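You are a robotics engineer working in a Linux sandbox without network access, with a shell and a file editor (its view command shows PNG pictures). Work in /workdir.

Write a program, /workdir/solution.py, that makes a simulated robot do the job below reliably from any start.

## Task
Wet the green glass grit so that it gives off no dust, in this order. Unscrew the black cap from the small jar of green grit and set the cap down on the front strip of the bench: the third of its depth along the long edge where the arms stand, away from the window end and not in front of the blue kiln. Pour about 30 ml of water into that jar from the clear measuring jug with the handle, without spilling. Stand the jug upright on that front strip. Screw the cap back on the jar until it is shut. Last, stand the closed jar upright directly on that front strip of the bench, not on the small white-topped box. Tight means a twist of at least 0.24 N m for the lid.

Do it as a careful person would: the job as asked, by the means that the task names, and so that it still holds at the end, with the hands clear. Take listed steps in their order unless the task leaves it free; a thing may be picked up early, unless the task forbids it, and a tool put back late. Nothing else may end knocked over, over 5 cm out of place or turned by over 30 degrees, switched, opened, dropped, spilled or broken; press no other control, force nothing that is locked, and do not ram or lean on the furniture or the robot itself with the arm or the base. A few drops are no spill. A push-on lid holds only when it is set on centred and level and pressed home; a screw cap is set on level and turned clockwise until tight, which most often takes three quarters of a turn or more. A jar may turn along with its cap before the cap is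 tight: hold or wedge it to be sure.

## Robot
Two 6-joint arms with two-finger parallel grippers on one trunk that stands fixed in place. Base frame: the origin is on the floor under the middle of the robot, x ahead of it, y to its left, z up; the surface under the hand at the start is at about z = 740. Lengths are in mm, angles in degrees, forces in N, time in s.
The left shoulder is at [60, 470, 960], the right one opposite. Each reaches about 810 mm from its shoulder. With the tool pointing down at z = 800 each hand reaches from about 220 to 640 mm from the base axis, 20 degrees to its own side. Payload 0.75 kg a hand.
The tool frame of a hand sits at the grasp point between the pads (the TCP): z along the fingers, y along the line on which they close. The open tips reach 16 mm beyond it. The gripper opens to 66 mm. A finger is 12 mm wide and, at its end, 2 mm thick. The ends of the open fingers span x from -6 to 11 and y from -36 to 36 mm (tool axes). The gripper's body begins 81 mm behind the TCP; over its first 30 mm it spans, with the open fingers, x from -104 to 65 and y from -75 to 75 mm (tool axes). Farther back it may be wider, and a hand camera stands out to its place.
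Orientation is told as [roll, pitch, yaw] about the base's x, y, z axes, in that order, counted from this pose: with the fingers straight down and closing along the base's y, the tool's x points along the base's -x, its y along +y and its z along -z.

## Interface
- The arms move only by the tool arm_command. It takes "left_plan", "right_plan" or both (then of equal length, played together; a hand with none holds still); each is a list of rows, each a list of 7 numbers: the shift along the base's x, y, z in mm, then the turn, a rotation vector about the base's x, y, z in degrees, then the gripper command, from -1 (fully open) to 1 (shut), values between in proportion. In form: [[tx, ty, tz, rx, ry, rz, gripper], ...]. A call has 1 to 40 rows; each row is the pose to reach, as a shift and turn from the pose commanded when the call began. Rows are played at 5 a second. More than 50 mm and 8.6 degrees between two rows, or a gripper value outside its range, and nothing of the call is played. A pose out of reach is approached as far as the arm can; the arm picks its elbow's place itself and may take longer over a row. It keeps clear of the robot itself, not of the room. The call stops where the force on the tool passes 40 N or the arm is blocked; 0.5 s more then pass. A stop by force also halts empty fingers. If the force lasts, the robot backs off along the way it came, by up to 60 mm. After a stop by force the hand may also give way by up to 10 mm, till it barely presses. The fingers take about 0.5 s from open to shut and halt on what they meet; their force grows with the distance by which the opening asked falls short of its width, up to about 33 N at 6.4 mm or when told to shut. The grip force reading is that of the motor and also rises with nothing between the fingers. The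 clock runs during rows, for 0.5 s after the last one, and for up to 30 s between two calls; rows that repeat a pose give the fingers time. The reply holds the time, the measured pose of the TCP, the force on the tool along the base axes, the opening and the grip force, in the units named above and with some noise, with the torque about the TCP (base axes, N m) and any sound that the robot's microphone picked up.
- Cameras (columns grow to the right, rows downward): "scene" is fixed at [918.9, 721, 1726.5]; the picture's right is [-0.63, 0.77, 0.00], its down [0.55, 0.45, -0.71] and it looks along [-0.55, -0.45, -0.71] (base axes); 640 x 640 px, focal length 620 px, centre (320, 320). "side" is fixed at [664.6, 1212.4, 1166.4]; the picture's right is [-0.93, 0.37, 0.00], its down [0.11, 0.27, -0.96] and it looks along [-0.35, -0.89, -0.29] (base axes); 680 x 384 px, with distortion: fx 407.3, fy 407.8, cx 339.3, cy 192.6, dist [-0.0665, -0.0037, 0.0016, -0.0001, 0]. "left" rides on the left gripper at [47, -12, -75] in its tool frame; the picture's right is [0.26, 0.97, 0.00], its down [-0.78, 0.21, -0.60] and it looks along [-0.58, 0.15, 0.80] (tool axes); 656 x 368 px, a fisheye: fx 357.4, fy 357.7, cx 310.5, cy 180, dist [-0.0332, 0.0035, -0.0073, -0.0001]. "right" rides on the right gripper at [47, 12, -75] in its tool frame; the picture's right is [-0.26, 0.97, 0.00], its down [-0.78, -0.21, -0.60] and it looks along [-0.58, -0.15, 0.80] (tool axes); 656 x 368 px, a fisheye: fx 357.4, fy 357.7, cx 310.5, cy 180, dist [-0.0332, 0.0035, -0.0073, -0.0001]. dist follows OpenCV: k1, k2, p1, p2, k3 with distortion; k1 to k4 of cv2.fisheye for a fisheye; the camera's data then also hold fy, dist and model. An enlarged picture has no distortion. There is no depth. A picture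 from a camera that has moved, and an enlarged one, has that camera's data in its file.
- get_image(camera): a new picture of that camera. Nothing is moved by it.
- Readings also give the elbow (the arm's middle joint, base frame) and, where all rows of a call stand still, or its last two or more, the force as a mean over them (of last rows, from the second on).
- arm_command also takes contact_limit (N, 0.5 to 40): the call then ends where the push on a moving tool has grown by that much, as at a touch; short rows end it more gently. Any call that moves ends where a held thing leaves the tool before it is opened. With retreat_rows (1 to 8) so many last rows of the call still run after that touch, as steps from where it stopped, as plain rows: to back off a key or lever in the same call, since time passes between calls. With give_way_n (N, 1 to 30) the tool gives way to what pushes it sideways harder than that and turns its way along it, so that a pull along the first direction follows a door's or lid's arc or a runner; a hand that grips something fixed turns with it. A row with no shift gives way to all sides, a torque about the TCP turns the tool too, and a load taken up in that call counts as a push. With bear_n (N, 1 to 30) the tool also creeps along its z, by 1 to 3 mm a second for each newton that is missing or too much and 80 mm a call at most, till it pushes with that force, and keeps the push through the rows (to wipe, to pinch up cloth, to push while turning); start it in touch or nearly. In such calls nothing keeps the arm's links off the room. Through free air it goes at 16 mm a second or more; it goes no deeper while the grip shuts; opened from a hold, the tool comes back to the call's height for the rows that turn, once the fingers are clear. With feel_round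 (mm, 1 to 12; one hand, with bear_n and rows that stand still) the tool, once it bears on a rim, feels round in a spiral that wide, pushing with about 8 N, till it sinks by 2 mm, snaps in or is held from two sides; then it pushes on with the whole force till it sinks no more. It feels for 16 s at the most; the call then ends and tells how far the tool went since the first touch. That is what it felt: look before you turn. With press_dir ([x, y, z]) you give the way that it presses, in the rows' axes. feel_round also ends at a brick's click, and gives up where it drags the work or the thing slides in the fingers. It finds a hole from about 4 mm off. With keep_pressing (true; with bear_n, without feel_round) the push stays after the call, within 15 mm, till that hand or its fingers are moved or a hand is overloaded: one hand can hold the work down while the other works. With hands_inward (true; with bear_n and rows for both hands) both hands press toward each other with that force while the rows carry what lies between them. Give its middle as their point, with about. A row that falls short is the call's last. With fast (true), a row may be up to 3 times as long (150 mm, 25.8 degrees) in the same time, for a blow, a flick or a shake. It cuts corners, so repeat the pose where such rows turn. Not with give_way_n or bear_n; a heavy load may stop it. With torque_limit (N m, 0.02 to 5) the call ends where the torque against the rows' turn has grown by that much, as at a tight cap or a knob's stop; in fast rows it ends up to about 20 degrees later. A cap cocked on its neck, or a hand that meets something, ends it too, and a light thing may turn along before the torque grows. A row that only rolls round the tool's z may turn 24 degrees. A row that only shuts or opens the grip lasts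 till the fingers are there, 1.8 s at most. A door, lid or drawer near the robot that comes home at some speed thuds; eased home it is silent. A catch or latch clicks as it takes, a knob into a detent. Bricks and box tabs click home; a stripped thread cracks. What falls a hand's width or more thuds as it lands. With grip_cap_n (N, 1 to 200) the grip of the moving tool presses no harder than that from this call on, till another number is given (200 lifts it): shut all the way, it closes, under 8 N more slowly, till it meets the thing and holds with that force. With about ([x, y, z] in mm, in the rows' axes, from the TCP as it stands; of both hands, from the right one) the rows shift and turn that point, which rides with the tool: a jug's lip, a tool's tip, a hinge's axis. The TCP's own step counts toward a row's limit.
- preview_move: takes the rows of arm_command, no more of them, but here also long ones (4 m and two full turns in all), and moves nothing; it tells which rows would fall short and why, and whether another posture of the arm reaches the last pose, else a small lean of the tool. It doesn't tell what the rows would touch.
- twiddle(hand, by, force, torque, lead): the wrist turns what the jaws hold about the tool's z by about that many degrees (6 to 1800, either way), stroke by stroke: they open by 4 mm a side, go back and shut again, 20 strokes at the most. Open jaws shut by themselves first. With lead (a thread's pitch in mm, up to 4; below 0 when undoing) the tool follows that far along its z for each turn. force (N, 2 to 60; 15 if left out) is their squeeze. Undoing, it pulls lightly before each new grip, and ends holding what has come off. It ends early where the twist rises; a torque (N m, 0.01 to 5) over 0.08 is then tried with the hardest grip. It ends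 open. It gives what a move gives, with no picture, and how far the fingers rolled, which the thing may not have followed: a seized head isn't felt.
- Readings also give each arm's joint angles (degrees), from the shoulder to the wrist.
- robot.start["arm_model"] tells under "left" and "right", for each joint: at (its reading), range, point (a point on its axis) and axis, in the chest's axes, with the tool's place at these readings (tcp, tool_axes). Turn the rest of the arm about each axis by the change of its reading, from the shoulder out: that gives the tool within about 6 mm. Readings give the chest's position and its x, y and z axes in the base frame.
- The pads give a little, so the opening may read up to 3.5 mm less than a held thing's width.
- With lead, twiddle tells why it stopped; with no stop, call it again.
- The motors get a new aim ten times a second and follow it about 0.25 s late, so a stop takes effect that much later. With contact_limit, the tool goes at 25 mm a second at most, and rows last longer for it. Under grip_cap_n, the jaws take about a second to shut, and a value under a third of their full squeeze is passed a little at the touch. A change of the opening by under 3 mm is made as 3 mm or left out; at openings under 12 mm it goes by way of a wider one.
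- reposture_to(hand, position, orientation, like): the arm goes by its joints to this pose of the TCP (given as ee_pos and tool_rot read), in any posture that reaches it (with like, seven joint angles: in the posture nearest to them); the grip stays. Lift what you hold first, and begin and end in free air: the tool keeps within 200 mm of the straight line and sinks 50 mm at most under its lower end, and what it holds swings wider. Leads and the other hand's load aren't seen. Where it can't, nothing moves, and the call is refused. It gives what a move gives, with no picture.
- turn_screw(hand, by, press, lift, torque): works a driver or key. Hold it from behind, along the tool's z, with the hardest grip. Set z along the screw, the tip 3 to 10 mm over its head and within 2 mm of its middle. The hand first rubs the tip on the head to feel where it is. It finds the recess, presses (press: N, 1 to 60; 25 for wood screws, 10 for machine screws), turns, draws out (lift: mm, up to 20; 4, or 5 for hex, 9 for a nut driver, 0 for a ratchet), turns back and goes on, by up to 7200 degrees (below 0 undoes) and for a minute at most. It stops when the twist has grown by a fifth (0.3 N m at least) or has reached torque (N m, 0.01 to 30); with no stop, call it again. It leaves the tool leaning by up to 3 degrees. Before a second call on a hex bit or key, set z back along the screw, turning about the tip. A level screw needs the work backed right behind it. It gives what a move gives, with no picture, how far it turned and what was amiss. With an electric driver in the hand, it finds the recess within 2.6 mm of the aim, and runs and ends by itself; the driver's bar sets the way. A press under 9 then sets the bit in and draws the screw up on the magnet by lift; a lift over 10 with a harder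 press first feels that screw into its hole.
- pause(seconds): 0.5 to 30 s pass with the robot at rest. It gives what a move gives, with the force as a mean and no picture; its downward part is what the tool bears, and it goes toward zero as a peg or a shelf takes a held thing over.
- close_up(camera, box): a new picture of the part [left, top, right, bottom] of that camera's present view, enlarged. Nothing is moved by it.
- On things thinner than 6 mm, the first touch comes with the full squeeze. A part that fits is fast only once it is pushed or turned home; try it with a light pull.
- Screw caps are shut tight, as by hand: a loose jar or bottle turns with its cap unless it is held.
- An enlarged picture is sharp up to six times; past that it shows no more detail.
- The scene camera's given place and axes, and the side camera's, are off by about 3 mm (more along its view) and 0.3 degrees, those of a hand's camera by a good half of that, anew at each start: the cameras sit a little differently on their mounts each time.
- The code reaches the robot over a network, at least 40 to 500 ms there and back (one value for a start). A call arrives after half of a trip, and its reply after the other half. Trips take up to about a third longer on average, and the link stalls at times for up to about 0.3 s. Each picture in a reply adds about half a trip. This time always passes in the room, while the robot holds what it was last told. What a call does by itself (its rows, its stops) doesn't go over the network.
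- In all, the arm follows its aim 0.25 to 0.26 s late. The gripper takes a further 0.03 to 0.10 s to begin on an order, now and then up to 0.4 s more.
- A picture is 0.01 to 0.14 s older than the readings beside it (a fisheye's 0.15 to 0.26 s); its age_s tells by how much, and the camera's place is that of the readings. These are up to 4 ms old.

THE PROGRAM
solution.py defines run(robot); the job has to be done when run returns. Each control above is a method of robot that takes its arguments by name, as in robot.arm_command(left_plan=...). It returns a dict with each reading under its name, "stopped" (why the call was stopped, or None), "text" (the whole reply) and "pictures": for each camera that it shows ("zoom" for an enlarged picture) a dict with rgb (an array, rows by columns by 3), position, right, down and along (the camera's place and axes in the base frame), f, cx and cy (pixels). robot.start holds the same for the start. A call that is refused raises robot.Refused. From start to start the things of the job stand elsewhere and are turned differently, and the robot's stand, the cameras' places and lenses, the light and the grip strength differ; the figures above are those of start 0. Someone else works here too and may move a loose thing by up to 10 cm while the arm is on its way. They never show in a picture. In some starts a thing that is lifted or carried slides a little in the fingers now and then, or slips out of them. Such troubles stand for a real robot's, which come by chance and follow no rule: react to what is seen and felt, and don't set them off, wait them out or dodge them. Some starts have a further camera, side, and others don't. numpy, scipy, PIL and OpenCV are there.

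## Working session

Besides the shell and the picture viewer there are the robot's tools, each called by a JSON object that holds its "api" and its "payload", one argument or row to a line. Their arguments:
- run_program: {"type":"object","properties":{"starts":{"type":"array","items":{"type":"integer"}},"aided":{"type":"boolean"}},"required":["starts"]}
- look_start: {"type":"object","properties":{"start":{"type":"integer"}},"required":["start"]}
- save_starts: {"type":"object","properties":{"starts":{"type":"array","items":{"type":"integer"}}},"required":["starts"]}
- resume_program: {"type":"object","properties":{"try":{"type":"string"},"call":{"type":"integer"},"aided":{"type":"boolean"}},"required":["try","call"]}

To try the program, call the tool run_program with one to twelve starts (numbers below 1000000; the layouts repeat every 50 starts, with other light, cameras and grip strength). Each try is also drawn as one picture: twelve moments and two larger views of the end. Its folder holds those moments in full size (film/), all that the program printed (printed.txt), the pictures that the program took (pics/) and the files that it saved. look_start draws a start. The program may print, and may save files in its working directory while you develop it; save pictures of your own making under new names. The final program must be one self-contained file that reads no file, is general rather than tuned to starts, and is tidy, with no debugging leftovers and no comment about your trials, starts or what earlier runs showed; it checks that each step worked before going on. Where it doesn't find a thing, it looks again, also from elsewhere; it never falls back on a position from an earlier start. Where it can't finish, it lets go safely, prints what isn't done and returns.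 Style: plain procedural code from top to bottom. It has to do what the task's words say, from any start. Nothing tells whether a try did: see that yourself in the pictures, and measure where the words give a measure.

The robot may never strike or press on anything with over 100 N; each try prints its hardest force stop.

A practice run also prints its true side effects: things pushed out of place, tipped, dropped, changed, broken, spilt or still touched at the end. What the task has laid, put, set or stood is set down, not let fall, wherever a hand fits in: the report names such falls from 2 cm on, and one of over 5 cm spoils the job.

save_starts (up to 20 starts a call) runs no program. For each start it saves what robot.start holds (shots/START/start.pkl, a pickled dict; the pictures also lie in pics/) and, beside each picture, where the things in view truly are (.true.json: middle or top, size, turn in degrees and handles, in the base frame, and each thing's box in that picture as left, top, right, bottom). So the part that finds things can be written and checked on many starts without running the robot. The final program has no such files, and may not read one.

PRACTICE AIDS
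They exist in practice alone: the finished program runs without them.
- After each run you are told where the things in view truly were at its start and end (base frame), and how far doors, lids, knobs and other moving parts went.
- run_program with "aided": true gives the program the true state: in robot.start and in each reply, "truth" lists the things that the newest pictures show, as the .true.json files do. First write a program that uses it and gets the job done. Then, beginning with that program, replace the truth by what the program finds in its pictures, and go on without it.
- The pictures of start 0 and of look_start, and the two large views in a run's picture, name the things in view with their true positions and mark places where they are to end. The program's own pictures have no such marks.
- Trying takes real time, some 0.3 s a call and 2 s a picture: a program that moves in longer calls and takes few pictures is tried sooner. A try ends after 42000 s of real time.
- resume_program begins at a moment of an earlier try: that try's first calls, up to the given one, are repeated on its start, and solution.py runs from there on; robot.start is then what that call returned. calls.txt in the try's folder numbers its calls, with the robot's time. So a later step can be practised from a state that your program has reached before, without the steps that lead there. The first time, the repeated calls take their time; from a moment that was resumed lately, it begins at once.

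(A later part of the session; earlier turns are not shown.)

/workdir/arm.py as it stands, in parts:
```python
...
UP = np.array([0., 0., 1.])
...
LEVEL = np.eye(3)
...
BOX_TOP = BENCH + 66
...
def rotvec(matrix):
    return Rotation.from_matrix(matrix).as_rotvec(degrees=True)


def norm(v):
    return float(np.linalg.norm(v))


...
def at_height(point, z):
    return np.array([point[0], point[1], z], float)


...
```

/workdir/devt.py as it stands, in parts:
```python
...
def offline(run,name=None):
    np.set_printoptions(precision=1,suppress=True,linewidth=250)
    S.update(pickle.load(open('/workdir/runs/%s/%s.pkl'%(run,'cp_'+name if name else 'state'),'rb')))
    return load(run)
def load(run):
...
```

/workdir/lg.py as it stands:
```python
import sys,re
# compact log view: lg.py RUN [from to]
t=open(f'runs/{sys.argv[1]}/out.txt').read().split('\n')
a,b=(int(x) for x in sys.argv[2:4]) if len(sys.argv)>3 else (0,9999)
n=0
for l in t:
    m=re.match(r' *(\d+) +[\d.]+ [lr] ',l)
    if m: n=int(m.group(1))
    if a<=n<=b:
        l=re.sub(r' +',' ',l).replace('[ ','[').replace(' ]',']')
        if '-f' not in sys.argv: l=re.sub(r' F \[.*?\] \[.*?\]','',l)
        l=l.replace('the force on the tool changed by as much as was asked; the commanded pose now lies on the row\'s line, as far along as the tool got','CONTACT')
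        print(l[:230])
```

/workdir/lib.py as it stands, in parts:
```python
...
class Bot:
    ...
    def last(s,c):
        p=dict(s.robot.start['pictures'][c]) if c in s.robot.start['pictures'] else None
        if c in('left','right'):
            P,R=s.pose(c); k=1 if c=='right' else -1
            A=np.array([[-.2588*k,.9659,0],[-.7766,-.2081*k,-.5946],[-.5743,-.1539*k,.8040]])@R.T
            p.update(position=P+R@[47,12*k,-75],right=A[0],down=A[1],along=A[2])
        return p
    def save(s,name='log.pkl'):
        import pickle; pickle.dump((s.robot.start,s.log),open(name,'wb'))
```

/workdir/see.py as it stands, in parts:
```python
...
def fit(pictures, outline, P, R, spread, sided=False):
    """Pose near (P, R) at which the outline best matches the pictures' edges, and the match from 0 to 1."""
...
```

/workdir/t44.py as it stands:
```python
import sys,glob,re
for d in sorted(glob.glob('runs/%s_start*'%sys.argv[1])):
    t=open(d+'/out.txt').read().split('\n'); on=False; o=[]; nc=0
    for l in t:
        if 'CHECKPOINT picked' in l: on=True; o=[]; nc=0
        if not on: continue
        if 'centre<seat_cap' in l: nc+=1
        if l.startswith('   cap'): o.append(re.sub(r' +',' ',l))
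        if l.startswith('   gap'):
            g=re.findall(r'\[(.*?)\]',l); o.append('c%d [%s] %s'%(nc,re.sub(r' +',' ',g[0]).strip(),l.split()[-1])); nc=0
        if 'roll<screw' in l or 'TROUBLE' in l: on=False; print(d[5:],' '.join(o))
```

```bash
cd /workdir && python3 lg.py 034_start61 160 190 -f; python3 t44.py 034
```

```text
161 274.3 r move<take_top [394. -376.7 759.2] q [17.7 24.4 121.4 -0.5 35.2 -129.6] F [8.2, 1.5, -1.5] [-0.1, 0.38, -0.04] o 65.9
 left [382.2 -213.8 847.4] [-2.4, 5.6, 2.2] 48.1
162 276.1 r fingers<grip [393.9 -376.4 759.2] q [17.7 24.3 121.4 -0.4 35.2 -129.8] F [2.2, 1.3, 1.3] [0.07, -0.37, 0.05] o 42.5
 left [382.3 -213.8 847.3] [-2.6, 4.4, 1.8] 48.1
163 278.9 r move<shift [390.6 -376.8 951.3] q [17.8 0.8 110. -0.4 70.4 -129.8] F [-1.3, 0.0, -3.2] [-0.02, -0.19, 0.01] o 42.5
 left [382.2 -213.9 847.] [-3.2, 5.1, 1.9] 48.1
 true lid [386, -366, 939, -116, 0]
CHECKPOINT picked 163 real 2393
 cap [-2.3 1. 0.] 0.77
 collar [379.9 -209.8 808.2] [-2.4 4.1 1.] 0.5
 disagreement [3.9 -0.4 0.]
166 280.9 r reposture<go [382. -213.9 962.6] q [40.1 13.4 90.9 -0.5 77.8 -129.3] F [-12.0, -11.1, -3.9] [0.19, -0.28, 0.04] o 42.5
 left [382.3 -213.9 846.9] [-2.1, 4.2, 2.0] 48.1
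 true lid [376, -204, 951, -94, 1]
167 282.5 r move<bring_cap [384.1 -208.3 922.1] q [40.4 16.7 94.1 -0.3 71.4 -129.3] F [2.1, 1.3, 6.7] [-0.29, 0.25, 0.02] o 42.5
 left [382.4 -213.9 846.9] [-2.7, 4.2, 2.3] 48.1
 true lid [378, -198, 911, -94, 1]
168 284.7 r move<bring_cap [384.2 -210.6 906.2] q [40.3 17.1 96.8 -0.6 67.4 -129.4] F [2.5, 3.5, -0.5] [-0.22, 0.14, -0.02] o 42.5
 left [382.5 -214. 846.9] [-2.6, 3.7, 0.8] 48.1
 true lid [378, -200, 895, -93, 0]
 collar [380.3 -210. 808.1] [0.1 -0.1 0.] 0.54
 gap [1.2 -0.9 81.4] guess [0.4 -0.4 78.5] 0.53
170 286.2 r move<bring_cap [383.5 -209.9 904.1] q [40.3 17.1 97.3 -0.3 66.6 -129.2] F [8.5, 6.7, 2.1] [-0.28, 0.26, 0.04] o 42.5
 left [382.5 -214. 846.9] [-2.1, 2.9, 1.9] 48.1
 true lid [378, -199, 892, -94, 0]
 collar [380.4 -210.3 807.4] [0.1 -0.3 -0.7] 0.58
 gap [0.4 0.2 80.2] guess [0.5 -0.1 79.3] 0.58
CHECKPOINT over 171 real 2420
172 287.2 r centre<seat_cap [383.1 -209.8 904.] q [40.3 17. 97.4 -0.2 66.6 -129.2] F [7.7, 5.8, 0.6] [0.07, -0.19, 0.05] o 42.5
 left [382.5 -214. 846.9] [-1.7, 3.1, 2.4] 48.1
173 289.0 r seat_cap<shut_jar [381.1 -210.5 895.4] q [40.4 18.2 97.4 -0.2 66.9 -129.1] F [-9.6, -8.2, 4.6] [0.13, -0.33, 0.04] o 42.5
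 left [382.2 -213.7 845.5] [-3.3, 5.2, -0.2] 48.1
 true lid [375, -200, 884, -93, 5]
 collar [380.4 -210.6 806.5] [0.3 -0.8 0.4] 0.61
 gap [-1.8 -1.1 71.7] guess [-2.4 -0.7 71.5] 0.52
175 290.1 r centre<seat_cap [381.4 -210.5 894.5] q [40.3 18.4 97.3 0. 66.8 -129.3] F [-8.8, -6.8, 8.2] [-0.27, 0.11, 0.01] o 42.5
 left [382.2 -213.6 845.3] [-0.8, 1.4, 2.0] 48.1
 true lid [376, -200, 883, -93, 8]
176 290.9 r centre<seat_cap [382.8 -210. 893.1] q [40.3 18.6 97.3 -0.1 66.4 -129.2] F [-8.2, -7.0, 5.5] [-0.2, 0.46, -0.02] o 42.5
 left [382.9 -213.2 845.3] [-2.7, 1.3, 0.9] 48.1
177 291.6 r centre<seat_cap [383.8 -209.3 892.8] q [40.3 18.8 96.9 -0.2 66.5 -129.2] F [-12.5, -10.9, 0.0] [0.32, -0.19, 0.0] o 42.5
 left [383.2 -213.1 845.2] [-1.6, 1.9, 2.9] 48.1
 true lid [378, -198, 882, -93, 9]
178 292.4 r centre<seat_cap [382.9 -209.3 894.3] q [40.4 18.8 96.6 -0.3 67.2 -129.1] F [-10.1, -10.5, -2.2] [0.32, -0.24, -0.03] o 42.5
 left [383.2 -213.1 845.2] [-1.4, 1.7, 1.3] 47.7
179 293.9 r seat_cap<shut_jar [383.2 -209.3 893.] q [40.4 19.1 96.5 -0.2 67.3 -129.2] F [-9.5, -9.1, 2.5] [0.19, -0.03, 0.02] o 42.5
 left [383.2 -213.1 845.1] [-0.7, 2.5, 0.4] 48.1
 collar [381.2 -209.8 807.5] [-0.1 0.2 1.4] 0.54
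 gap [-0.6 -1.4 66.4] guess [0.1 -0. 69.4] 0.43
181 299.8 r roll<screw_down [382.1 -209.2 892.6] q [40.4 19.2 96.3 -0.2 67.1 -39.6] F [2.0, 3.2, 1.9] [0.2, 0.03, -0.01] o 42.5
 left [381.4 -214.5 844.9] [1.4, -2.3, 0.8] 48.1
 true jar [376, -201, 843, -88, 0] lid [375, -199, 882, 177, 9]
182 301.0 r unload<regrip [382.2 -209.4 892.7] q [40.4 19.2 96.3 -0.1 67.1 -39.7] F [5.3, 4.2, 0.3] [-0.25, 0.25, 0.02] o 42.5
 left [381.4 -214.5 844.8] [0.8, -0.8, 0.8] 47.7
183 303.0 r fingers<regrip [382. -209. 892.8] q [40.3 19.2 96.3 0.1 67.2 -39.7] F [-3.6, -3.0, -1.9] [0.13, -0.33, 0.02] o 50.7
 left [381.5 -214.4 844.7] [0.1, -0.3, -0.3] 47.7
 true lid [380, -188, 879, 155, 41]
184 306.4 r roll<regrip [384.2 -207.7 892.7] q [40.4 19.2 96.3 0. 67.2 -129.1] F [4.7, 2.7, 0.3] [-0.12, 0.27, -0.08] o 50.7
 left [381.6 -214.3 844.7] [0.8, -0.2, -0.3] 47.7
 true lid [310, -154, 762, -87, 115]
185 307.1 r centre<regrip [383.2 -208.8 889.2] q [40.4 19.2 97.1 0. 66.2 -129.1] F [7.3, 7.8, 1.6] [-0.32, 0.2, -0.02] o 50.7
 left [381.6 -214.3 844.7] [-0.7, -0.2, -0.2] 47.7
186 308.9 r fingers<grip [383.6 -210. 888.8] q [40.2 19.1 97.4 -0.1 65.9 -129.2] F [10.3, 7.6, 5.7] [-0.26, 0.22, -0.06] o 36.6
 left [383.2 -213.6 844.8] [-0.1, 0.4, 1.3] 47.7
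 true jar [378, -200, 843, -87, 0]
TROUBLE shut_jar the right hand did not get hold of the jar
187 311.1 r fingers<withdraw [383.5 -209.7 888.8] q [40.2 19.1 97.4 0.1 65.9 -129.2] F [-3.0, -1.6, -1.1] [0.06, -0.25, -0.02] o 65.9
 left [383.2 -213.6 844.8] [0.2, -0.2, -0.2] 47.7
188 313.4 r move<withdraw [384.2 -209.8 959.8] q [40.1 14.8 89.3 0.1 78.7 -129.3] F [9.7, 7.8, 1.1] [-0.25, 0.3, 0.01] o 65.9
 left [383.1 -213.7 844.8] [-0.7, 0.6, 0.4] 47.7
189 314.7 l fingers<withdraw [383. -214. 845.4] q [69. 62.5 53.9 60.7 -14.6 124.1] F [-0.1, -0.6, 0.6] [-0.01, 0.16, -0.08] o 65.9
190 317.0 l move<withdraw [348.6 -162.8 869.8] q [70.7 48. 78.5 43.2 -22. 144.] F [2.8, -5.1, -3.6] [0.12, 0.09, -0.09] o 65.9
034_start29  cap [-2.6 1.3 0. ] 0.81 c0 [-0.3 1.5 80.7] 0.49 c0 [-0.7 -0.2 76.2] 0.57 c5 [-0.6 -0.3 73.6] 0.57 c4 [0.8 -0.6 68.9] 0.61
034_start33  cap [-3.7 1.9 0. ] 0.76 c0 [-2.1 -2.7 75.9] 0.57 c0 [0.6 -0.5 75.5] 0.59 c5 [-1.3 -0.9 71.] 0.58 c5 [-1.3 -3. 65.1] 0.44
034_start34  cap [-1.3 0.7 0. ] 0.8 c0 [-1.2 -2.2 80.1] 0.38 c0 [-1.3 1.4 82.9] 0.49 c0 [-0.4 -0.3 80.7] 0.52 c3 [-1.2 -0.6 74.9] 0.51 c2 [-1. -2.2 70.3] 0.39
034_start36  cap [-2.3 0. 0. ] 0.79 c0 [0.3 0.6 80.9] 0.46 c0 [1.3 -1. 78.4] 0.5 c2 [-1.8 0.6 73.3] 0.55 c6 [0. -1. 67.2] 0.59
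034_start38  cap [-2.5 1. 0. ] 0.84 c0 [0.9 -2. 81.4] 0.38 c0 [0.5 0.6 83.3] 0.44 c0 [0.1 0.3 79.8] 0.53 c0 [0.2 0. 67.9] 0.55
034_start50  cap [-3.5 0.8 0. ] 0.73 c0 [1.7 -1.6 77.4] 0.55 c0 [0.6 0.1 78.9] 0.55 c5 [0.3 -0.9 66.7] 0.48
034_start53  cap [-3.6 2. 0. ] 0.76 c0 [0.7 -4.3 80.4] 0.39 c0 [-0.6 1.5 81.2] 0.52 c6 [0. 1.6 76.6] 0.47 c6 [-0.4 1.1 70.3] 0.38
034_start56  cap [-2.5 0.2 0. ] 0.83 c0 [-0.5 0.6 82.] 0.44 c0 [-0.3 -1.1 78.7] 0.49 c6 [-0.1 1.1 69.1] 0.51
034_start59  cap [-1.5 0.5 0. ] 0.81 c0 [-1. 2.7 81.3] 0.51 c0 [-0.2 0.8 77.7] 0.56 c6 [-0.5 -0.1 70.9] 0.53 c6 [0.5 -0.1 68.1] 0.53
034_start60  cap [-2.5 -0.5 0. ] 0.84 c0 [2.1 -6.7 79.8] 0.24 c0 [0.6 -1.9 82.9] 0.34 c0 [0.2 -8.9 80.9] 0.22 c0 [-0.5 -2. 83.9] 0.32 c0 [2.2 -6.8 78.9] 0.27 c0 [1.3 -1.2 82.] 0.36 c0 [2. -4.5 77.4] 0.3 c0 [0.5 -0.3 80.5] 0.42 c0 [0.8 0.9 78.8] 0.48 c6 [0. 0.4 68.3] 0.53
034_start61  cap [-2.3 1. 0. ] 0.77 c0 [1.2 -0.9 81.4] 0.53 c0 [0.4 0.2 80.2] 0.58 c1 [-1.8 -1.1 71.7] 0.52 c4 [-0.6 -1.4 66.4] 0.43
034_start62  cap [-1.9 1. 0. ] 0.76 c0 [1.4 -2.1 78.4] 0.49 c0 [-2. 1.2 79.8] 0.54 c6 [-2.9 -0.8 74.6] 0.52 c2 [0.6 -0.5 70.9] 0.58 c1 [0.2 0.2 69.7] 0.56
```

```bash
cd /workdir && cat > t52.py <<'E'
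import sys,glob,numpy as np,cv2
import arm,see,job,devt
from arm import *
from see import *
rows=[]
import pickle
for run in sys.argv[1:]:
  for d in sorted(glob.glob('runs/%s_start*'%run)):
    L=devt.offline(d[5:])
    out=[];on=False
    for i,e in enumerate(L):
        if e['camera']=='right' and e['tag'] in('seat_cap','bring_cap'): on=True; out.append('||')
        if e['camera'].endswith('zoom'): on=False
        if on and e['tag']=='look_at_collar':
            T=e['truth']; j,l=T['green frit jar'],T['lid']
            g=np.array(l['centre'])-j['centre']
            out.append('(%d %d %d t%d/%d)'%(g[0],g[1],g[2]+30,l['tilt'],j['tilt']))
            rows.append(dict(run=d[5:],i=i,picture={k:v for k,v in e['picture'].items() if not isinstance(k,tuple)},lid=l,jar=j,poses=e['poses']))
    print(d[5:],' '.join(out))
pickle.dump(rows,open('seats.pkl','wb'))
print(rows[0]['lid'])
E
python3 t52.py 031 033 034
```

```text
031_start1 || (0 2 77 t0/0) (0 -1 73 t0/0) (1 1 73 t0/0) (2 1 72 t2/0) (1 0 67 t4/1) (0 1 64 t3/3) || (0 1 75 t7/0) (-1 -1 73 t7/0) (1 -1 73 t7/0) (0 1 69 t8/1) (1 0 68 t6/1) (1 0 67 t2/2) (1 -1 63 t3/2) || (1 3 80 t0/0) (1 0 73 t0/0) (2 1 74 t0/0) (1 1 72 t1/0) (0 0 67 t3/1) (1 2 64 t4/4)
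031_start22 || (-1 -1 73 t0/0) (0 -2 75 t0/0) (0 0 70 t0/0) (1 0 71 t0/1) (0 -1 67 t1/1) (0 0 66 t0/0) (0 0 63 t1/1) || (0 0 78 t1/0) (-1 0 75 t0/0) (1 1 74 t0/0) (2 1 72 t2/0) (1 -1 67 t4/1) (1 1 63 t2/2) || (1 0 78 t0/0) (0 0 76 t0/0) (1 -1 72 t1/0) (-1 1 68 t3/2) (1 0 66 t2/2) (0 0 64 t1/1)
031_start25 
031_start29 || (-2 5 78 t0/0) (0 1 76 t0/0) (-1 -1 72 t1/1) (0 -1 72 t3/1) (0 -2 67 t2/2) (0 -1 64 t2/1) || (-1 6 78 t1/0) (0 0 74 t1/0) (0 -1 69 t1/0) (0 0 68 t1/1) (0 0 63 t1/1) || (1 4 79 t0/0) (-1 1 74 t0/0) (1 -1 73 t1/0) (1 0 72 t2/0) (1 -1 67 t3/1) (1 -1 63 t4/4)
031_start31 || (5 -6 80 t1/0) || (4 -6 80 t0/0) (0 0 77 t1/0) (-1 -2 72 t1/0) (2 2 73 t1/1) (0 0 67 t4/0) (1 3 63 t4/4) || (4 -7 80 t0/0) (-1 -1 76 t0/0) (0 0 66 t1/1) (0 1 64 t1/1) || (5 -8 80 t0/0) (0 -1 75 t0/0) (0 0 67 t1/0) (0 0 63 t1/1)
031_start4 || (-2 -3 80 t0/0) (0 -2 75 t0/0) (2 0 71 t7/1) (1 0 70 t9/2) (2 0 69 t10/1) (2 -2 69 t9/1) (1 -2 67 t7/4) (1 -1 64 t2/2) || (-2 -2 78 t0/1) (0 -1 77 t0/1) (0 -1 72 t1/2) (0 0 70 t3/4) (0 2 69 t6/2) (1 -1 67 t2/2) (0 1 64 t2/2) || (-2 -6 79 t1/0) (-1 -4 74 t0/0) (0 -1 72 t2/1) (0 1 68 t3/2) (1 -1 66 t2/2) (0 1 64 t1/1)
033_start23 || (3 -1 82 t1/0) (-2 2 78 t0/0) (-1 -1 72 t1/0) (0 -1 66 t0/0) (1 1 64 t1/2)
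033_start24 || (2 -4 73 t4/1) (0 -3 74 t4/0) (-1 -2 72 t1/0) (0 0 66 t2/1) (0 1 64 t2/2)
033_start26 || (3 -2 85 t0/0) || (2 -2 84 t0/0) || (2 -3 81 t0/0) (-1 -1 78 t0/0) (-1 0 67 t1/1) (0 0 64 t1/1)
033_start27 || (-2 2 78 t1/0) (-1 -1 73 t0/0) (0 0 67 t0/0) (0 -1 63 t1/1)
033_start28 || (3 -1 80 t0/0) (0 -2 75 t0/0) (-1 -1 67 t1/1) (0 1 64 t1/1)
033_start30 || (-2 1 78 t0/0) (-1 0 76 t1/0) (-1 -1 71 t0/0) (1 0 70 t1/0) (0 0 68 t1/1) (0 0 63 t0/0)
033_start32 || (-1 0 78 t0/0) (0 -1 77 t0/0) (0 0 66 t1/1) (1 0 63 t0/0)
033_start33 || (-3 0 79 t0/0) (0 -1 77 t0/0) (0 0 66 t1/1) (0 1 64 t1/1)
033_start35 || (-3 0 79 t1/0) (-2 -1 76 t1/0) (-2 1 70 t10/1) (0 0 63 t1/1)
033_start36 || (2 -2 83 t0/0) || (3 -5 83 t0/0) || (3 -4 81 t0/0) || (2 -4 78 t0/0) (-1 -3 77 t0/0) (-1 -2 73 t1/0) (-1 0 71 t2/2) (0 0 66 t1/0) (0 -1 63 t1/1)
033_start37 || (2 -1 79 t0/0) (0 -1 76 t0/0) (0 1 66 t0/0) (0 0 63 t0/1)
033_start39 || (-1 -1 77 t0/0) (1 -1 75 t0/0) (1 0 73 t0/0) (1 3 73 t1/0) (2 3 72 t2/0) (0 0 67 t4/0) (0 1 64 t1/1)
034_start29 || (7 -166 127 t0/0) (-1 2 80 t1/0) (-1 1 75 t1/0) (-1 1 73 t0/0) (0 1 68 t1/0) (0 0 63 t0/1)
034_start33 || (17 -162 125 t0/0) (-2 -2 75 t0/0) (0 1 76 t0/0) (-2 0 71 t4/0) (-1 0 69 t9/1) (0 1 64 t1/1)
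034_start34 || (11 -163 127 t0/0) (-1 1 82 t0/0) (0 -1 79 t0/0) (-1 -2 73 t0/0) (0 0 68 t4/1) (-1 0 64 t1/1)
034_start36 || (2 -172 126 t1/0) (1 0 79 t0/0) (1 0 77 t1/0) (-2 0 72 t2/0) (1 -1 68 t3/2) (0 -2 64 t3/3)
034_start38 || (8 -167 127 t0/0) (1 0 82 t0/0) (0 0 79 t0/0) (-1 1 66 t1/1) (0 0 63 t1/1)
034_start50 || (19 -163 123 t0/0) (1 -1 78 t0/0) (0 1 79 t0/0) (1 0 67 t0/0) (0 0 63 t1/1)
034_start53 || (8 -165 122 t0/0) (0 -3 80 t0/0) (-1 0 79 t0/0) (0 -3 73 t2/0) (-1 1 67 t3/2) (1 0 63 t1/1)
034_start56 || (10 -171 125 t0/0) (-1 0 81 t0/0) (0 -2 77 t0/0) (-1 0 67 t1/1) (0 1 64 t2/2)
034_start59 || (13 -163 128 t0/0) (-1 3 80 t0/0) (0 1 76 t0/0) (0 -1 68 t1/0) (0 0 67 t1/0) (0 0 63 t0/0)
034_start60 || (-4 -179 128 t0/0) (0 -2 82 t0/0) (0 -2 83 t0/0) (1 -1 81 t0/0) (0 0 80 t0/0) (1 1 78 t0/0) (0 0 66 t1/1) (1 0 63 t1/1)
034_start61 || (9 -166 126 t0/0) (0 0 82 t0/0) (0 1 79 t0/0) (-2 0 71 t6/0) (0 1 69 t9/0)
034_start62 || (7 -170 127 t1/0) (0 0 81 t0/0) (-2 2 80 t0/0) (-4 -1 73 t1/0) (0 0 70 t0/0) (0 1 69 t0/0) (0 0 63 t0/0)
{'name': 'lid', 'centre': [429.0, -149.0, 890.0], 'size': [44.0, 44.0, 13.0], 'yaw': -85.0, 'tilt': 0, 'foot_top_z': [883.0, 896.0]}
```

```bash
cd /workdir && cat > t53.py <<'E'
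import sys,glob,numpy as np,cv2,pickle
import arm,see,job,devt
from arm import *
from see import *
from PIL import Image
np.set_printoptions(precision=1,suppress=True,linewidth=250)
rows=pickle.load(open('seats.pkl','rb'))
ims=[]
for r in rows:
    l,j=r['lid'],r['jar']; g=np.array(l['centre'])-j['centre']+[0,0,30]
    if not 65<g[2]<73: continue
    p=r['picture']; P,R=r['poses']['left']
    foot,_,mc=fit([p],near_collar_outline,at_height(P,BOX_TOP+2),LEVEL,[2,2,.8,0,0,0],sided=True)
    rim,_,m0=fit([p],skirt_outline,foot+69.5*UP,LEVEL,[1.2,1.2,1.5,0,0,0],sided=True)
    rim2,K,m=fit([p],skirt_outline,foot+69.5*UP,LEVEL,[1.2,1.2,1.5,4,4,0],sided=True)
    print(r['run'],g.astype(int),'t',l['tilt'],j['tilt'],'| %.2f'%mc,rim-foot,'%.2f |'%m0,rim2-foot,rotvec(K)[:2],'%.1f %.2f'%(norm(rotvec(K)),m),'<<<' if l['tilt']>5 else '')
    if l['tilt']>5: ims.append(p['rgb'][:260,150:550])
while len(ims)%3: ims.append(0*ims[0])
Image.fromarray(np.vstack([np.hstack(ims[i:i+3]) for i in range(0,len(ims),3)])).save('view/a.png')
E
python3 t53.py
```

```text
031_start1 [ 2  1 72] t 2 0 | 0.65 [ 1.9  1.  73.3] 0.53 | [ 1.6  0.  71. ] [2.1 5.2] 5.6 0.59 
031_start1 [ 1  0 67] t 4 1 | 0.62 [ 0.2  1.1 69.6] 0.50 | [-0.2 -1.5 65.8] [0.6 7.3] 7.3 0.58 
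031_start1 [ 0  1 69] t 8 1 | 0.66 [ 0.5  2.4 73.3] 0.37 | [-0.7  0.7 70.5] [0.3 9.9] 9.9 0.59 <<<
031_start1 [ 1  0 68] t 6 1 | 0.69 [-0.2  2.3 73.3] 0.43 | [-0.9 -0.8 69.1] [0.3 9.3] 9.3 0.59 <<<
031_start1 [ 1  0 67] t 2 2 | 0.60 [ 0.1  0.9 69.1] 0.52 | [-0.1 -0.5 66.3] [1.9 5. ] 5.3 0.59 
031_start1 [ 1  1 72] t 1 0 | 0.70 [ 1.5  0.9 73.3] 0.49 | [ 1.2  0.9 72.4] [1.4 3.2] 3.5 0.55 
031_start1 [ 0  0 67] t 3 1 | 0.67 [-0.1  1.9 70.1] 0.51 | [-0.3 -0.8 67. ] [-0.3  5.1] 5.1 0.56 
031_start22 [ 0  0 70] t 0 0 | 0.68 [-0.7  0.3 71.8] 0.53 | [-0.7 -1.5 68.5] [3.  3.8] 4.8 0.55 
031_start22 [ 1  0 71] t 0 1 | 0.67 [ 0.7  0.6 73.1] 0.55 | [ 0.8 -1.1 70. ] [2.5 3.6] 4.4 0.56 
031_start22 [ 0 -1 67] t 1 1 | 0.66 [ 0.7  0.1 71.3] 0.54 | [ 0.8 -1.7 68. ] [2.6 4.1] 4.8 0.55 
031_start22 [ 0  0 66] t 0 0 | 0.65 [ 0.2  0.4 68.3] 0.53 | [ 0.1 -0.7 65.8] [2.1 3.4] 4.0 0.55 
031_start22 [ 2  1 72] t 2 0 | 0.71 [ 2.8  0.3 73.3] 0.52 | [ 2.2  0.3 72.7] [0.7 4.3] 4.3 0.59 
031_start22 [ 1 -1 67] t 4 1 | 0.73 [ 0.1  1.  69.7] 0.51 | [-0.3 -1.6 65.7] [1.  7.8] 7.8 0.58 
031_start22 [ 1 -1 72] t 1 0 | 0.64 [ 1.4 -1.8 73.3] 0.50 | [ 0.9 -1.8 72.1] [2.6 4.5] 5.1 0.57 
031_start22 [-1  1 68] t 3 2 | 0.59 [-0.4  2.6 73.2] 0.50 | [-0.4 -0.3 68.2] [2.9 6. ] 6.7 0.56 
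031_start22 [ 1  0 66] t 2 2 | 0.66 [-0.1  1.6 70. ] 0.50 | [ 0.  -0.4 66. ] [2.9 4.5] 5.3 0.56 
031_start29 [-1 -1 72] t 1 1 | 0.71 [-0.7 -2.  73.2] 0.50 | [-1.1 -2.  72. ] [2.9 3.7] 4.7 0.54 
031_start29 [ 0 -1 72] t 3 1 | 0.70 [-0.3 -1.7 73.3] 0.47 | [-0.5 -0.5 72.9] [4.  1.6] 4.3 0.53 
031_start29 [ 0 -2 67] t 2 2 | 0.74 [-0.   1.1 69.3] 0.50 | [ 0.1  0.1 66.5] [4.5 1.9] 4.9 0.55 
031_start29 [ 0 -1 69] t 1 0 | 0.60 [-0.1 -0.8 71.6] 0.53 | [-0.4 -2.2 68.8] [2.7 3.5] 4.5 0.54 
031_start29 [ 0  0 68] t 1 1 | 0.62 [ 0.4  1.7 70.7] 0.55 | [ 0.1 -0.4 66.7] [3.4 5.1] 6.1 0.58 
031_start29 [ 1  0 72] t 2 0 | 0.60 [ 1.4 -1.  73.3] 0.47 | [ 1.  -1.8 70.5] [4.3 5.7] 7.2 0.55 
031_start29 [ 1 -1 67] t 3 1 | 0.65 [ 0.2  1.5 70. ] 0.54 | [-0.3 -0.9 66.5] [1.4 6. ] 6.2 0.59 
031_start31 [-1 -2 72] t 1 0 | 0.61 [-1.1 -2.4 73.3] 0.52 | [-1.  -1.3 73.2] [ 3.3 -0.3] 3.3 0.57 
031_start31 [ 0  0 67] t 4 0 | 0.62 [ 0.5  1.2 69.8] 0.49 | [-0.4 -1.6 66.1] [0.2 6.7] 6.7 0.52 
031_start31 [ 0  0 66] t 1 1 | 0.62 [ 0.1  0.7 68.8] 0.55 | [-0.  -0.2 66.5] [3.  2.1] 3.7 0.57 
031_start31 [ 0  0 67] t 1 0 | 0.66 [ 0.2  0.8 68.8] 0.54 | [ 0.1  0.2 67.3] [1.8 1.8] 2.6 0.56 
031_start4 [ 2  0 71] t 7 1 | 0.57 [ 2.1 -0.5 73.3] 0.44 | [ 1.3 -1.3 70.9] [2.9 7.1] 7.7 0.57 <<<
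031_start4 [ 1  0 70] t 9 2 | 0.58 [ 2.   0.8 73.2] 0.32 | [ 0.  -0.8 70.6] [ 1.3 10.1] 10.2 0.56 <<<
031_start4 [ 2  0 69] t 10 1 | 0.59 [ 1.4  0.8 73.3] 0.34 | [-0.  -0.9 70.5] [ 0.7 10.1] 10.1 0.57 <<<
031_start4 [ 2 -2 69] t 9 1 | 0.63 [ 1.   1.4 73.3] 0.40 | [ 0.2 -1.  69.6] [ 0.2 10.1] 10.1 0.57 <<<
031_start4 [ 1 -2 67] t 7 4 | 0.65 [ 0.7  1.2 70.2] 0.45 | [ 0.2 -1.8 65.7] [0.9 8.7] 8.8 0.58 <<<
031_start4 [ 0 -1 72] t 1 2 | 0.63 [ 0.6 -2.  73.3] 0.45 | [ 0.2 -2.3 71.1] [4.  5.4] 6.7 0.53 
031_start4 [ 0  0 70] t 3 4 | 0.60 [ 0.6 -1.9 73.3] 0.40 | [-0.1 -0.8 71.6] [5.1 6.7] 8.4 0.50 
031_start4 [ 0  2 69] t 6 2 | 0.61 [-0.4  1.  72.7] 0.41 | [-0.8  1.6 70.5] [5.9 5.2] 7.9 0.49 <<<
031_start4 [ 1 -1 67] t 2 2 | 0.62 [-0.2  1.4 69.9] 0.45 | [-0.3  0.2 67.1] [3.  3.7] 4.8 0.50 
031_start4 [ 0 -1 72] t 2 1 | 0.64 [ 0.8 -2.4 73.2] 0.42 | [ 0.6 -0.7 73.2] [3.2 2.4] 4.0 0.55 
031_start4 [ 0  1 68] t 3 2 | 0.28 [-2.9  3.  65.7] 0.30 | [-3.1  2.7 67. ] [-9.3  3.9] 10.1 0.42 
031_start4 [ 1 -1 66] t 2 2 | 0.32 [-2.2  3.  66. ] 0.29 | [-2.5  3.  65.7] [-5.2  4. ] 6.6 0.47 
033_start23 [-1 -1 72] t 1 0 | 0.64 [-0.3 -2.5 73.3] 0.40 | [-0.6 -1.3 73.3] [2.5 2.8] 3.7 0.53 
033_start23 [ 0 -1 66] t 0 0 | 0.54 [ 0.2  2.6 70.3] 0.47 | [-0.   0.4 67. ] [1.9 3. ] 3.5 0.45 
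033_start24 [-1 -2 72] t 1 0 | 0.69 [ 0.1 -3.  73.3] 0.53 | [-0.2 -2.9 72.4] [2.7 2.5] 3.7 0.58 
033_start24 [ 0  0 66] t 2 1 | 0.70 [ 0.1  0.6 68.7] 0.52 | [-0.2 -0.3 66.1] [3.5 3.9] 5.2 0.58 
033_start26 [-1  0 67] t 1 1 | 0.66 [-0.2  0.8 69. ] 0.51 | [-0.4 -0.9 65.8] [3.1 2.6] 4.1 0.53 
033_start27 [ 0  0 67] t 0 0 | 0.26 [ 0.5  0.2 67.6] 0.08 | [-3.1  2.4 65.8] [1.9 1.6] 2.5 0.31 
033_start28 [-1 -1 67] t 1 1 | 0.60 [ 0.2  0.1 68.9] 0.53 | [-0.1 -1.1 66.7] [1.5 3.3] 3.6 0.55 
033_start30 [-1 -1 71] t 0 0 | 0.67 [-0.3 -0.6 72.8] 0.54 | [-0.4 -2.  70.2] [1.9 3.6] 4.1 0.58 
033_start30 [ 1  0 70] t 1 0 | 0.67 [ 0.6  0.1 72. ] 0.54 | [ 0.5 -1.7 68.9] [2.8 3.9] 4.8 0.57 
033_start30 [ 0  0 68] t 1 1 | 0.67 [ 0.  -0.5 70.5] 0.54 | [-0.3 -2.2 67.9] [1.1 4.8] 4.9 0.59 
033_start32 [ 0  0 66] t 1 1 | 0.32 [-1.1  0.1 65.8] 0.19 | [-1.5  3.1 65.7] [-5.6  0.3] 5.7 0.51 
033_start33 [ 0  0 66] t 1 1 | 0.29 [-1.2  3.1 65.5] 0.27 | [-1.4  2.9 65.7] [-8.3  3.3] 8.9 0.44 
033_start35 [-2  1 70] t 10 1 | 0.67 [-1.4 -3.  66.9] 0.46 | [-0.8 -1.3 68.1] [ 3.4 -5.2] 6.2 0.57 <<<
033_start36 [-1  0 71] t 2 2 | 0.68 [-0.4 -1.4 73.3] 0.53 | [-0.6 -0.8 72.6] [4.1 1.3] 4.3 0.57 
033_start36 [ 0  0 66] t 1 0 | 0.67 [-0.1 -0.  68. ] 0.59 | [-0.2 -0.4 66.6] [2.2 1.8] 2.9 0.61 
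033_start37 [ 0  1 66] t 0 0 | 0.67 [-0.4  1.4 69.8] 0.51 | [-0.4 -0.8 67. ] [1.  3.5] 3.6 0.53 
033_start39 [ 2  3 72] t 2 0 | 0.56 [ 3.   2.1 73.1] 0.56 | [ 2.8  0.8 70.5] [1.6 4.8] 5.1 0.61 
033_start39 [ 0  0 67] t 4 0 | 0.30 [-3.1  3.1 65.6] 0.32 | [-3.1  3.  65.9] [-2.4  1. ] 2.7 0.37 
034_start29 [ 0  1 68] t 1 0 | 0.28 [-1.8  2.8 65.8] 0.36 | [-2.2  3.  65.9] [-7.1  5.7] 9.1 0.46 
034_start33 [-2  0 71] t 4 0 | 0.56 [-1.3 -0.7 71.3] 0.58 | [-1.1 -0.5 71.2] [ 1.5 -1.3] 2.0 0.59 
034_start33 [-1  0 69] t 9 1 | 0.35 [-2.   3.3 65.3] 0.16 | [-0.8  3.1 65.7] [-2.2 -3.9] 4.5 0.46 <<<
034_start34 [ 0  0 68] t 4 1 | 0.60 [-1.1 -2.2 70.3] 0.39 | [-0.6 -1.1 70.8] [ 3.1 -3. ] 4.3 0.45 
034_start36 [-2  0 72] t 2 0 | 0.72 [-1.9  0.5 73.3] 0.55 | [-2.   0.4 72.5] [1.7 1.3] 2.1 0.55 
034_start36 [ 1 -1 68] t 3 2 | 0.71 [ 0.  -1.2 67. ] 0.59 | [-0.1 -1.4 66.3] [0.9 1.1] 1.4 0.59 
034_start38 [-1  1 66] t 1 1 | 0.27 [-2.4 -2.8 65.7] 0.15 | [-2.6  3.1 65.7] [-3.2  1.5] 3.6 0.51 
034_start50 [ 1  0 67] t 0 0 | 0.31 [-2.4  3.1 65.6] 0.45 | [-2.7  3.  65.7] [-0.9  1.9] 2.1 0.48 
034_start53 [-1  1 67] t 3 2 | 0.55 [-0.3 -1.8 67.4] 0.37 | [-0.4 -1.4 65.8] [4.8 2.4] 5.4 0.41 
034_start56 [-1  0 67] t 1 1 | 0.63 [-0.   0.9 68.7] 0.49 | [-0.2 -0.4 66.5] [2.  2.2] 3.0 0.51 
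034_start59 [ 0 -1 68] t 1 0 | 0.64 [-0.5 -0.  71.1] 0.53 | [-0.7 -1.9 68. ] [1.7 3.3] 3.8 0.55 
034_start59 [ 0  0 67] t 1 0 | 0.60 [ 0.5 -0.1 68.1] 0.53 | [ 0.2 -1.5 65.8] [1.3 3.6] 3.8 0.54 
034_start60 [ 0  0 66] t 1 1 | 0.62 [ 0.   0.4 68.4] 0.53 | [-0.1 -0.4 66.3] [2.  3.2] 3.8 0.56 
034_start61 [-2  0 71] t 6 0 | 0.61 [-1.9 -1.1 71.8] 0.52 | [-1.7 -1.1 70.8] [ 2.7 -0.5] 2.8 0.53 <<<
034_start61 [ 0  1 69] t 9 0 | 0.35 [-1.2 -0.3 65.8] 0.16 | [-0.4  3.1 65.7] [-3.2 -4.1] 5.2 0.49 <<<
034_start62 [ 0  0 70] t 0 0 | 0.59 [ 0.6 -0.5 71. ] 0.58 | [ 0.5 -1.7 68.3] [2.4 3.8] 4.5 0.60 
034_start62 [ 0  1 69] t 0 0 | 0.31 [-2.6  3.1 65.7] 0.37 | [-3.   3.  65.8] [-4.8  4.2] 6.3 0.50 
```

View /workdir/view/a.png

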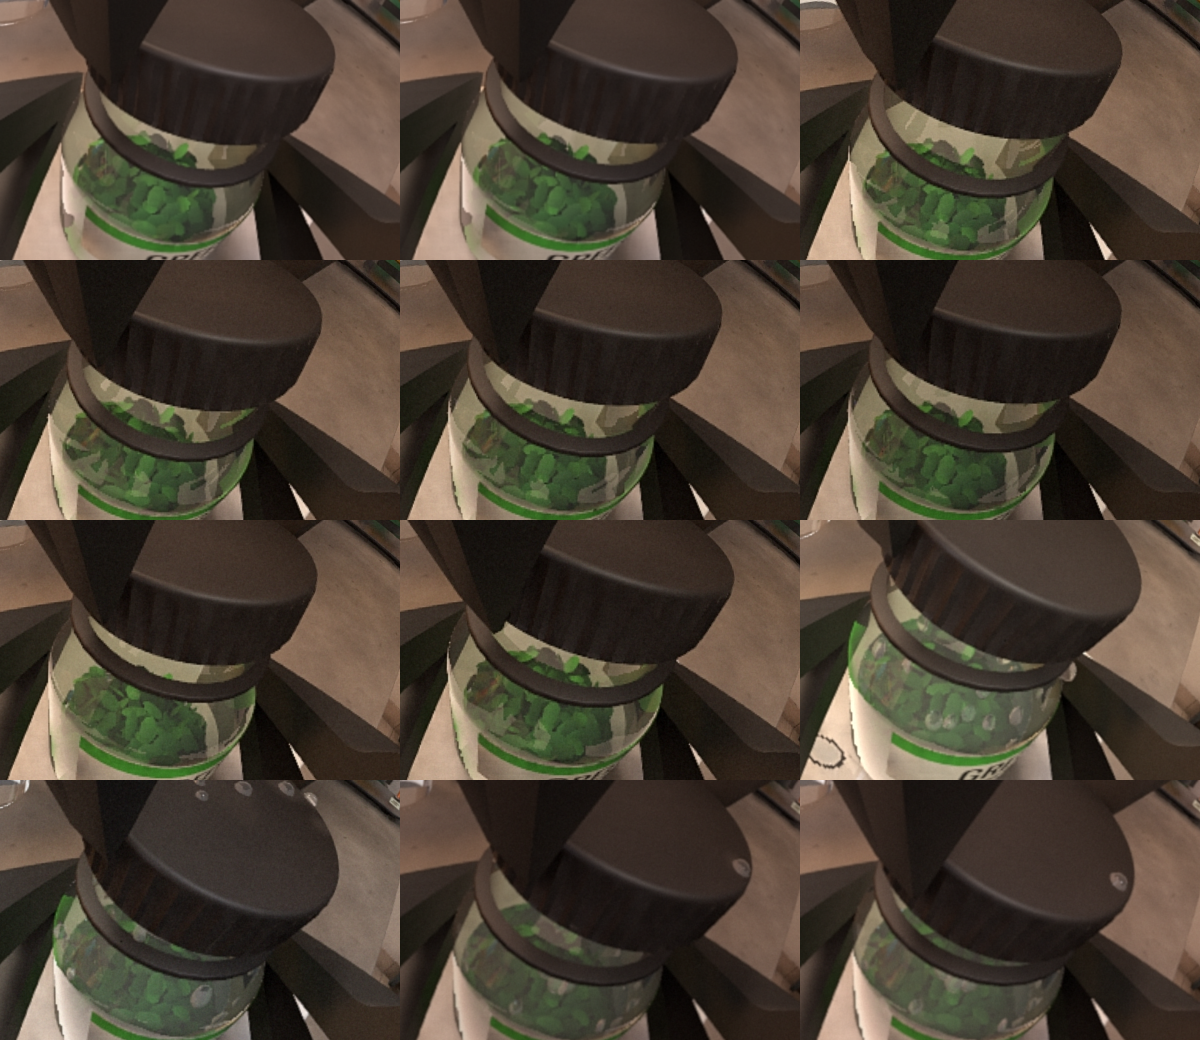

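```bash
cd /workdir && python3 lg.py 034_start60 176 210 | grep -v "^ left"; python3 lg.py 034_start60 224 251 | grep -v "^ left"
```

```text
176 296.5 r move<bring_cap [387.8 -90.4 905.2] q [52.2 33.9 70.5 -10.9 79. -126.1] o 42.8
 true lid [384, -101, 895, -99, 0]
 collar [390.4 -83.8 808.4] [-0. -0.1 -0.1] 0.62
 gap [2.1 -6.7 79.8] guess [0. -1.3 76.8] 0.24
 gap [0.6 -1.9 82.9] guess [0. -1.3 76.8] 0.34
178 298.2 r move<bring_cap [386.5 -90.2 906.3] q [52.2 33.9 70.3 -10.6 79.5 -126.1] o 42.8
 collar [390.4 -83.8 808.3] [-0. 0. -0.] 0.62
 gap [0.2 -8.9 80.9] guess [-1.4 -1.1 77.9] 0.22
 gap [-0.5 -2. 83.9] guess [-1.4 -1.1 77.9] 0.32
180 299.9 r move<bring_cap [388.7 -89.4 904.3] q [52.1 34.2 70.3 -10.7 78.8 -126.] o 42.8
 collar [390.4 -83.9 808.3] [-0. -0.1 0.1] 0.63
 gap [2.2 -6.8 78.9] guess [0.9 -0.2 75.9] 0.27
 gap [1.3 -1.2 82.] guess [0.9 -0.2 75.9] 0.36
182 301.8 r move<bring_cap [387.7 -88.2 902.8] q [52.2 34.2 70.4 -10.5 78.6 -125.9] o 42.8
 true lid [384, -99, 893, -99, 0]
 collar [390.4 -84. 808.2] [0. -0. -0.] 0.63
 gap [2. -4.5 77.4] guess [-0.1 1. 74.4] 0.3
 gap [0.5 -0.3 80.5] guess [-0.1 1. 74.4] 0.42
184 303.5 r move<bring_cap [388.1 -87.8 900.5] q [52.3 34.5 70.3 -10.6 78.3 -125.8] o 42.8
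 true lid [385, -98, 891, -99, 0]
 collar [390.4 -84. 808.2] [-0. -0. -0.] 0.65
 gap [0.8 0.9 78.8] guess [1. 0.1 78.2] 0.48
CHECKPOINT over 185 real 2237
186 304.7 r centre<seat_cap [387.1 -87.7 900.9] q [52.3 34.5 70.3 -10.6 78.7 -125.8] o 42.8
187 305.5 r centre<seat_cap [387. -87.6 901.] q [52.4 34.5 70.2 -10.6 78.7 -125.8] o 42.8
188 306.3 r centre<seat_cap [386.2 -88.7 899.6] q [52.4 34.5 70.6 -10.6 78.6 -125.8] o 42.8
 true lid [383, -99, 889, -99, 0]
189 307.2 r centre<seat_cap [386.5 -88.9 899.6] q [52.3 34.5 70.6 -10.6 78.6 -125.8] o 42.8
190 308.0 r centre<seat_cap [387.1 -89. 899.5] q [52.3 34.5 70.6 -10.6 78.6 -125.8] o 42.8
191 308.8 r centre<seat_cap [388.4 -87.8 899.1] q [52.2 34.5 70.6 -10.7 78. -125.8] o 42.8
 true lid [385, -98, 889, -99, 0]
192 310.5 r seat_cap<shut_jar [387.7 -88.6 889.5] q [52.2 35.6 70.6 -10.6 78. -125.7] o 42.8
 true lid [384, -99, 879, -99, 1]
 collar [390.6 -84.1 808.1] [0.3 0.1 -0.3] 0.62
 gap [0. 0.4 68.3] guess [0.2 -0.2 67.8] 0.53
194 316.4 r roll<screw_down [385.3 -84.2 888.6] q [52.2 35.9 70.3 -10.4 78.1 -36.3] o 42.8
 true jar [383, -100, 843, -88, 1] lid [384, -99, 878, 171, 1]
195 317.7 r unload<regrip [385.3 -84.3 888.5] q [52.2 35.9 70.3 -10.4 78.1 -36.3] o 42.8
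196 319.1 r fingers<regrip [385.4 -84.2 888.5] q [52.2 35.9 70.3 -10.4 78.1 -36.3] o 50.7
197 322.6 r roll<regrip [387.8 -87.5 888.3] q [52.2 35.9 70.3 -10.4 77.9 -125.6] o 50.7
198 323.4 r centre<regrip [387.8 -87.6 887.9] q [52.2 35.9 70.4 -10.4 77.8 -125.6] o 50.7
199 324.2 r centre<regrip [387.6 -88.4 885.7] q [52.2 35.9 70.8 -10.4 77.4 -125.6] o 50.7
200 326.1 r fingers<grip [387.9 -88.9 885.1] q [52.1 35.9 71. -10.3 77.3 -125.8] o 42.1
201 331.7 r roll<screw_down [385.1 -85. 884.3] q [52.1 36. 71. -10.4 77.2 -36.] o 42.1
 true lid [384, -99, 877, 82, 1]
202 332.9 r unload<regrip [385.2 -84.9 884.3] q [52.1 36. 71. -10.4 77.2 -36.] o 42.1
203 334.4 r fingers<regrip [385.4 -84.8 884.1] q [52.1 36. 71. -10.5 77.1 -36.] o 51.1
204 337.8 r roll<regrip [388.1 -88.5 884.1] q [52.2 36. 71. -10.4 77. -125.4] o 51.1
205 338.6 r centre<regrip [388.1 -88.4 884.] q [52.2 36. 71. -10.4 77. -125.4] o 51.1
206 339.4 r centre<regrip [387. -88.6 886.8] q [52.2 36.1 70.4 -10.4 78.2 -125.6] o 51.1
207 341.2 r fingers<grip [387. -88.5 887.1] q [52.2 36.1 70.3 -10.5 78.4 -125.5] o 42.8
208 348.9 r roll<screw_down [383.7 -84.5 886.3] q [52.3 36.1 70.3 -10.5 78.3 -37.4] o 42.8
 true lid [382, -100, 877, -6, 2]
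209 350.1 r unload<regrip [383.7 -84.5 886.3] q [52.4 36.1 70.3 -10.6 78.2 -37.6] o 42.8
210 351.6 r fingers<regrip [383.7 -84.6 886.2] q [52.4 36.1 70.4 -10.6 78.2 -37.5] o 50.9
224 372.4 r fingers<grip [388. -88. 886.4] q [52.2 35.9 70.8 -10.4 77.4 -126.] o 42.8
CHECKPOINT tight 224 real 2415
 collar [388.7 -83.5 807.8] [-0.9 1.1 -0.1] 0.36
 turned 276 slit -0.02
226 374.1 l fingers<withdraw [388.8 -85.3 843.] q [65.9 47.9 86.8 34.1 -28.8 156.4] o 65.5
 true lid [382, -99, 876, -14, 1]
227 376.4 l move<withdraw [349.2 -39.1 870.] q [68.1 36.6 103.7 32.8 -33.9 159.9] o 65.5
CHECKPOINT shut_jar 227 real 2427
228 379.0 r move<shift [389.1 -89.7 921.9] q [52.1 34. 67. -10.7 83.1 -126.2] o 0.0
 >> ['stopped in row 7 (right hand): the held thing left the tool; the commanded pose is now the measured one']
 true jar [384, -104, 842, -92, 0] lid [384, -104, 876, -12, 0]
TROUBLE stand_jar the jar slipped out of the right hand
229 380.6 r fingers<withdraw [389.1 -89.9 921.8] q [52.1 34. 67.1 -10.7 83.1 -126.2] o 65.8
230 382.9 r move<withdraw [389.8 -88.4 989.6] q [52.2 33.9 54.3 -10.9 96.8 -126.3] o 65.8
231 385.4 l move<withdraw [309.3 7.5 898.1] q [71.3 25.6 118.1 35.1 -37.5 160.2] o 65.5
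232 388.0 r reposture<go [332.1 -328.5 1042.2] q [30.6 -8.9 104.1 -10.6 90. 0.7] o 65.8
233 389.6 l move<rise [309.5 11.5 1000.6] q [71.1 11. 115. 57.4 -25.2 134.3] o 65.5
234 392.6 l reposture<go [329.8 328.8 1036.6] q [31.9 -8.4 105.2 -1.4 85. 7.2] o 65.5
235 393.9 r reposture<go [298.8 -193.9 1060.4] q [51.9 2.2 88.1 -10.6 94. 0.8] o 65.8
 examine right jar [391.7 -86.3 805.6] [2.2 -1.7 -2.4] 0 0.87
237 396.5 r reposture<go [387.8 -88.5 968.9] q [51.7 32.6 60.5 -10.6 91.9 0.5] o 65.8
238 397.5 r move<take_top [391.2 -85. 913.9] q [51.6 34.7 67.5 -10.5 82. 0.8] o 65.8
 examine right cap [386.6 -86.2 867.7] [-5.1 0.2 -2.8] 0 0.88
240 400.5 r move<take_top [388.9 -87.9 884.6] q [51.7 35.1 72.5 -10.7 76. 0.8] o 65.8
241 401.7 r move<take_top [386.4 -86.8 884.8] q [51.9 35.1 72.4 -10.6 76.3 0.8] o 65.8
242 403.6 r fingers<grip [385.9 -86.3 885.5] q [51.9 35.1 72.3 -10.4 76.4 0.8] o 42.8
 true jar [382, -103, 843, -92, 0] lid [382, -103, 876, -12, 0]
243 405.6 r move<shift [386. -86.8 916.6] q [52. 33.5 69. -10.7 81.6 0.9] o 42.8
 true jar [383, -104, 874, -92, 0] lid [383, -104, 908, -12, 0]
244 408.5 r move<carry_jar [399.9 -246.3 921.9] q [35.9 13.6 99.9 -10.4 69.3 1.6] o 42.8
 true jar [390, -262, 877, -108, 1] lid [389, -263, 910, -29, 1]
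245 410.3 r move<set_down [398.3 -249.8 844.8] q [35.8 20.4 106.3 -10.7 56.6 2.] o 42.8
 true jar [387, -266, 800, -109, 1] lid [387, -266, 833, -29, 1]
246 413.0 r move<lower [397.7 -249.6 820.9] q [35.7 23.2 107.3 -10.5 52.9 1.3] o 42.8
 >> ["stopped in row 10 (right hand): CONTACT"]
 true jar [386, -265, 777, -108, 0] lid [386, -265, 810, -29, 0]
247 414.4 r fingers<withdraw [397.9 -250.1 820.9] q [35.7 23.2 107.3 -10.7 53. 1.4] o 65.8
248 416.7 r move<withdraw [397.1 -249.4 891.] q [35.9 16.1 102.7 -10.6 65.2 1.5] o 65.8
249 417.8 r move<rise [397.1 -248. 942.2] q [36. 12.3 97.6 -10.4 74. 1.3] o 65.8
250 419.2 r reposture<go [283.5 -322.6 1059.7] q [36.6 -16.8 108.4 -10.4 92.7 1.4] o 65.8
 examine right jar [400.6 -249.5 739.8] [3. 0. -0.2] 0 0.84
CHECKPOINT stand_jar 251 real 2508
Done: about 31 ml of water are in the jar, and it is shut.
```

```bash
cd /workdir && cat > t54.py <<'E'
import sys,glob,re,numpy as np
for d in sorted(glob.glob('runs/033_start*')+glob.glob('runs/034_start*')):
    t=open(d+'/out.txt').read().split('\n'); o=[]; last=None;seen=set()
    num=lambda s:np.array([float(x) for x in s.split()])
    for l in t:
        m=re.match(r' *(\d+) +[\d.]+ r (\S+) +\[(.*?)\]',l)
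        if m: last=m.group(2),num(m.group(3))
        m=re.match(r'   collar \[(.*?)\].* ([\d.]+)$',l)
        if m: col=num(m.group(1)); cm=float(m.group(2))
        m=re.match(r'   gap \[(.*?)\].* ([\d.]+)$',l)
        if m and float(m.group(2))>.42 and last[0].startswith('move') and last[0] not in seen:
            seen.add(last[0]); o.append((last[1]-[0,0,19.5]-col-num(m.group(1)))[2].round(1))
    print(d[5:],o)
E
python3 t54.py
```

```text
033_start23 [np.float64(-4.1), np.float64(-4.3)]
033_start24 [np.float64(-3.0), np.float64(3.8)]
033_start26 [np.float64(-4.9), np.float64(-4.2)]
033_start27 [np.float64(-1.2), np.float64(-1.5)]
033_start28 [np.float64(-2.5), np.float64(-2.6)]
033_start30 [np.float64(0.7), np.float64(-4.3)]
033_start32 [np.float64(-3.5), np.float64(0.1)]
033_start33 [np.float64(-2.9), np.float64(-2.1)]
033_start35 [np.float64(-0.9), np.float64(-0.1)]
033_start36 [np.float64(-10.7), np.float64(-1.0)]
033_start37 [np.float64(-6.4), np.float64(-2.1)]
033_start39 [np.float64(-5.6), np.float64(-3.9)]
034_start29 [np.float64(1.0), np.float64(-2.4)]
034_start33 [np.float64(-4.5), np.float64(1.8)]
034_start34 [np.float64(-3.6), np.float64(-4.6)]
034_start36 [np.float64(-4.4), np.float64(-2.6)]
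034_start38 [np.float64(-6.4), np.float64(-3.6)]
034_start50 [np.float64(-2.7), np.float64(-0.6)]
034_start53 [np.float64(-5.6), np.float64(-5.5)]
034_start56 [np.float64(-5.9), np.float64(-3.5)]
034_start59 [np.float64(-4.4), np.float64(-1.2)]
034_start60 [np.float64(-3.1), np.float64(-6.0)]
034_start61 [np.float64(-0.8), np.float64(-2.8)]
034_start62 [np.float64(-4.9), np.float64(-3.8)]
```

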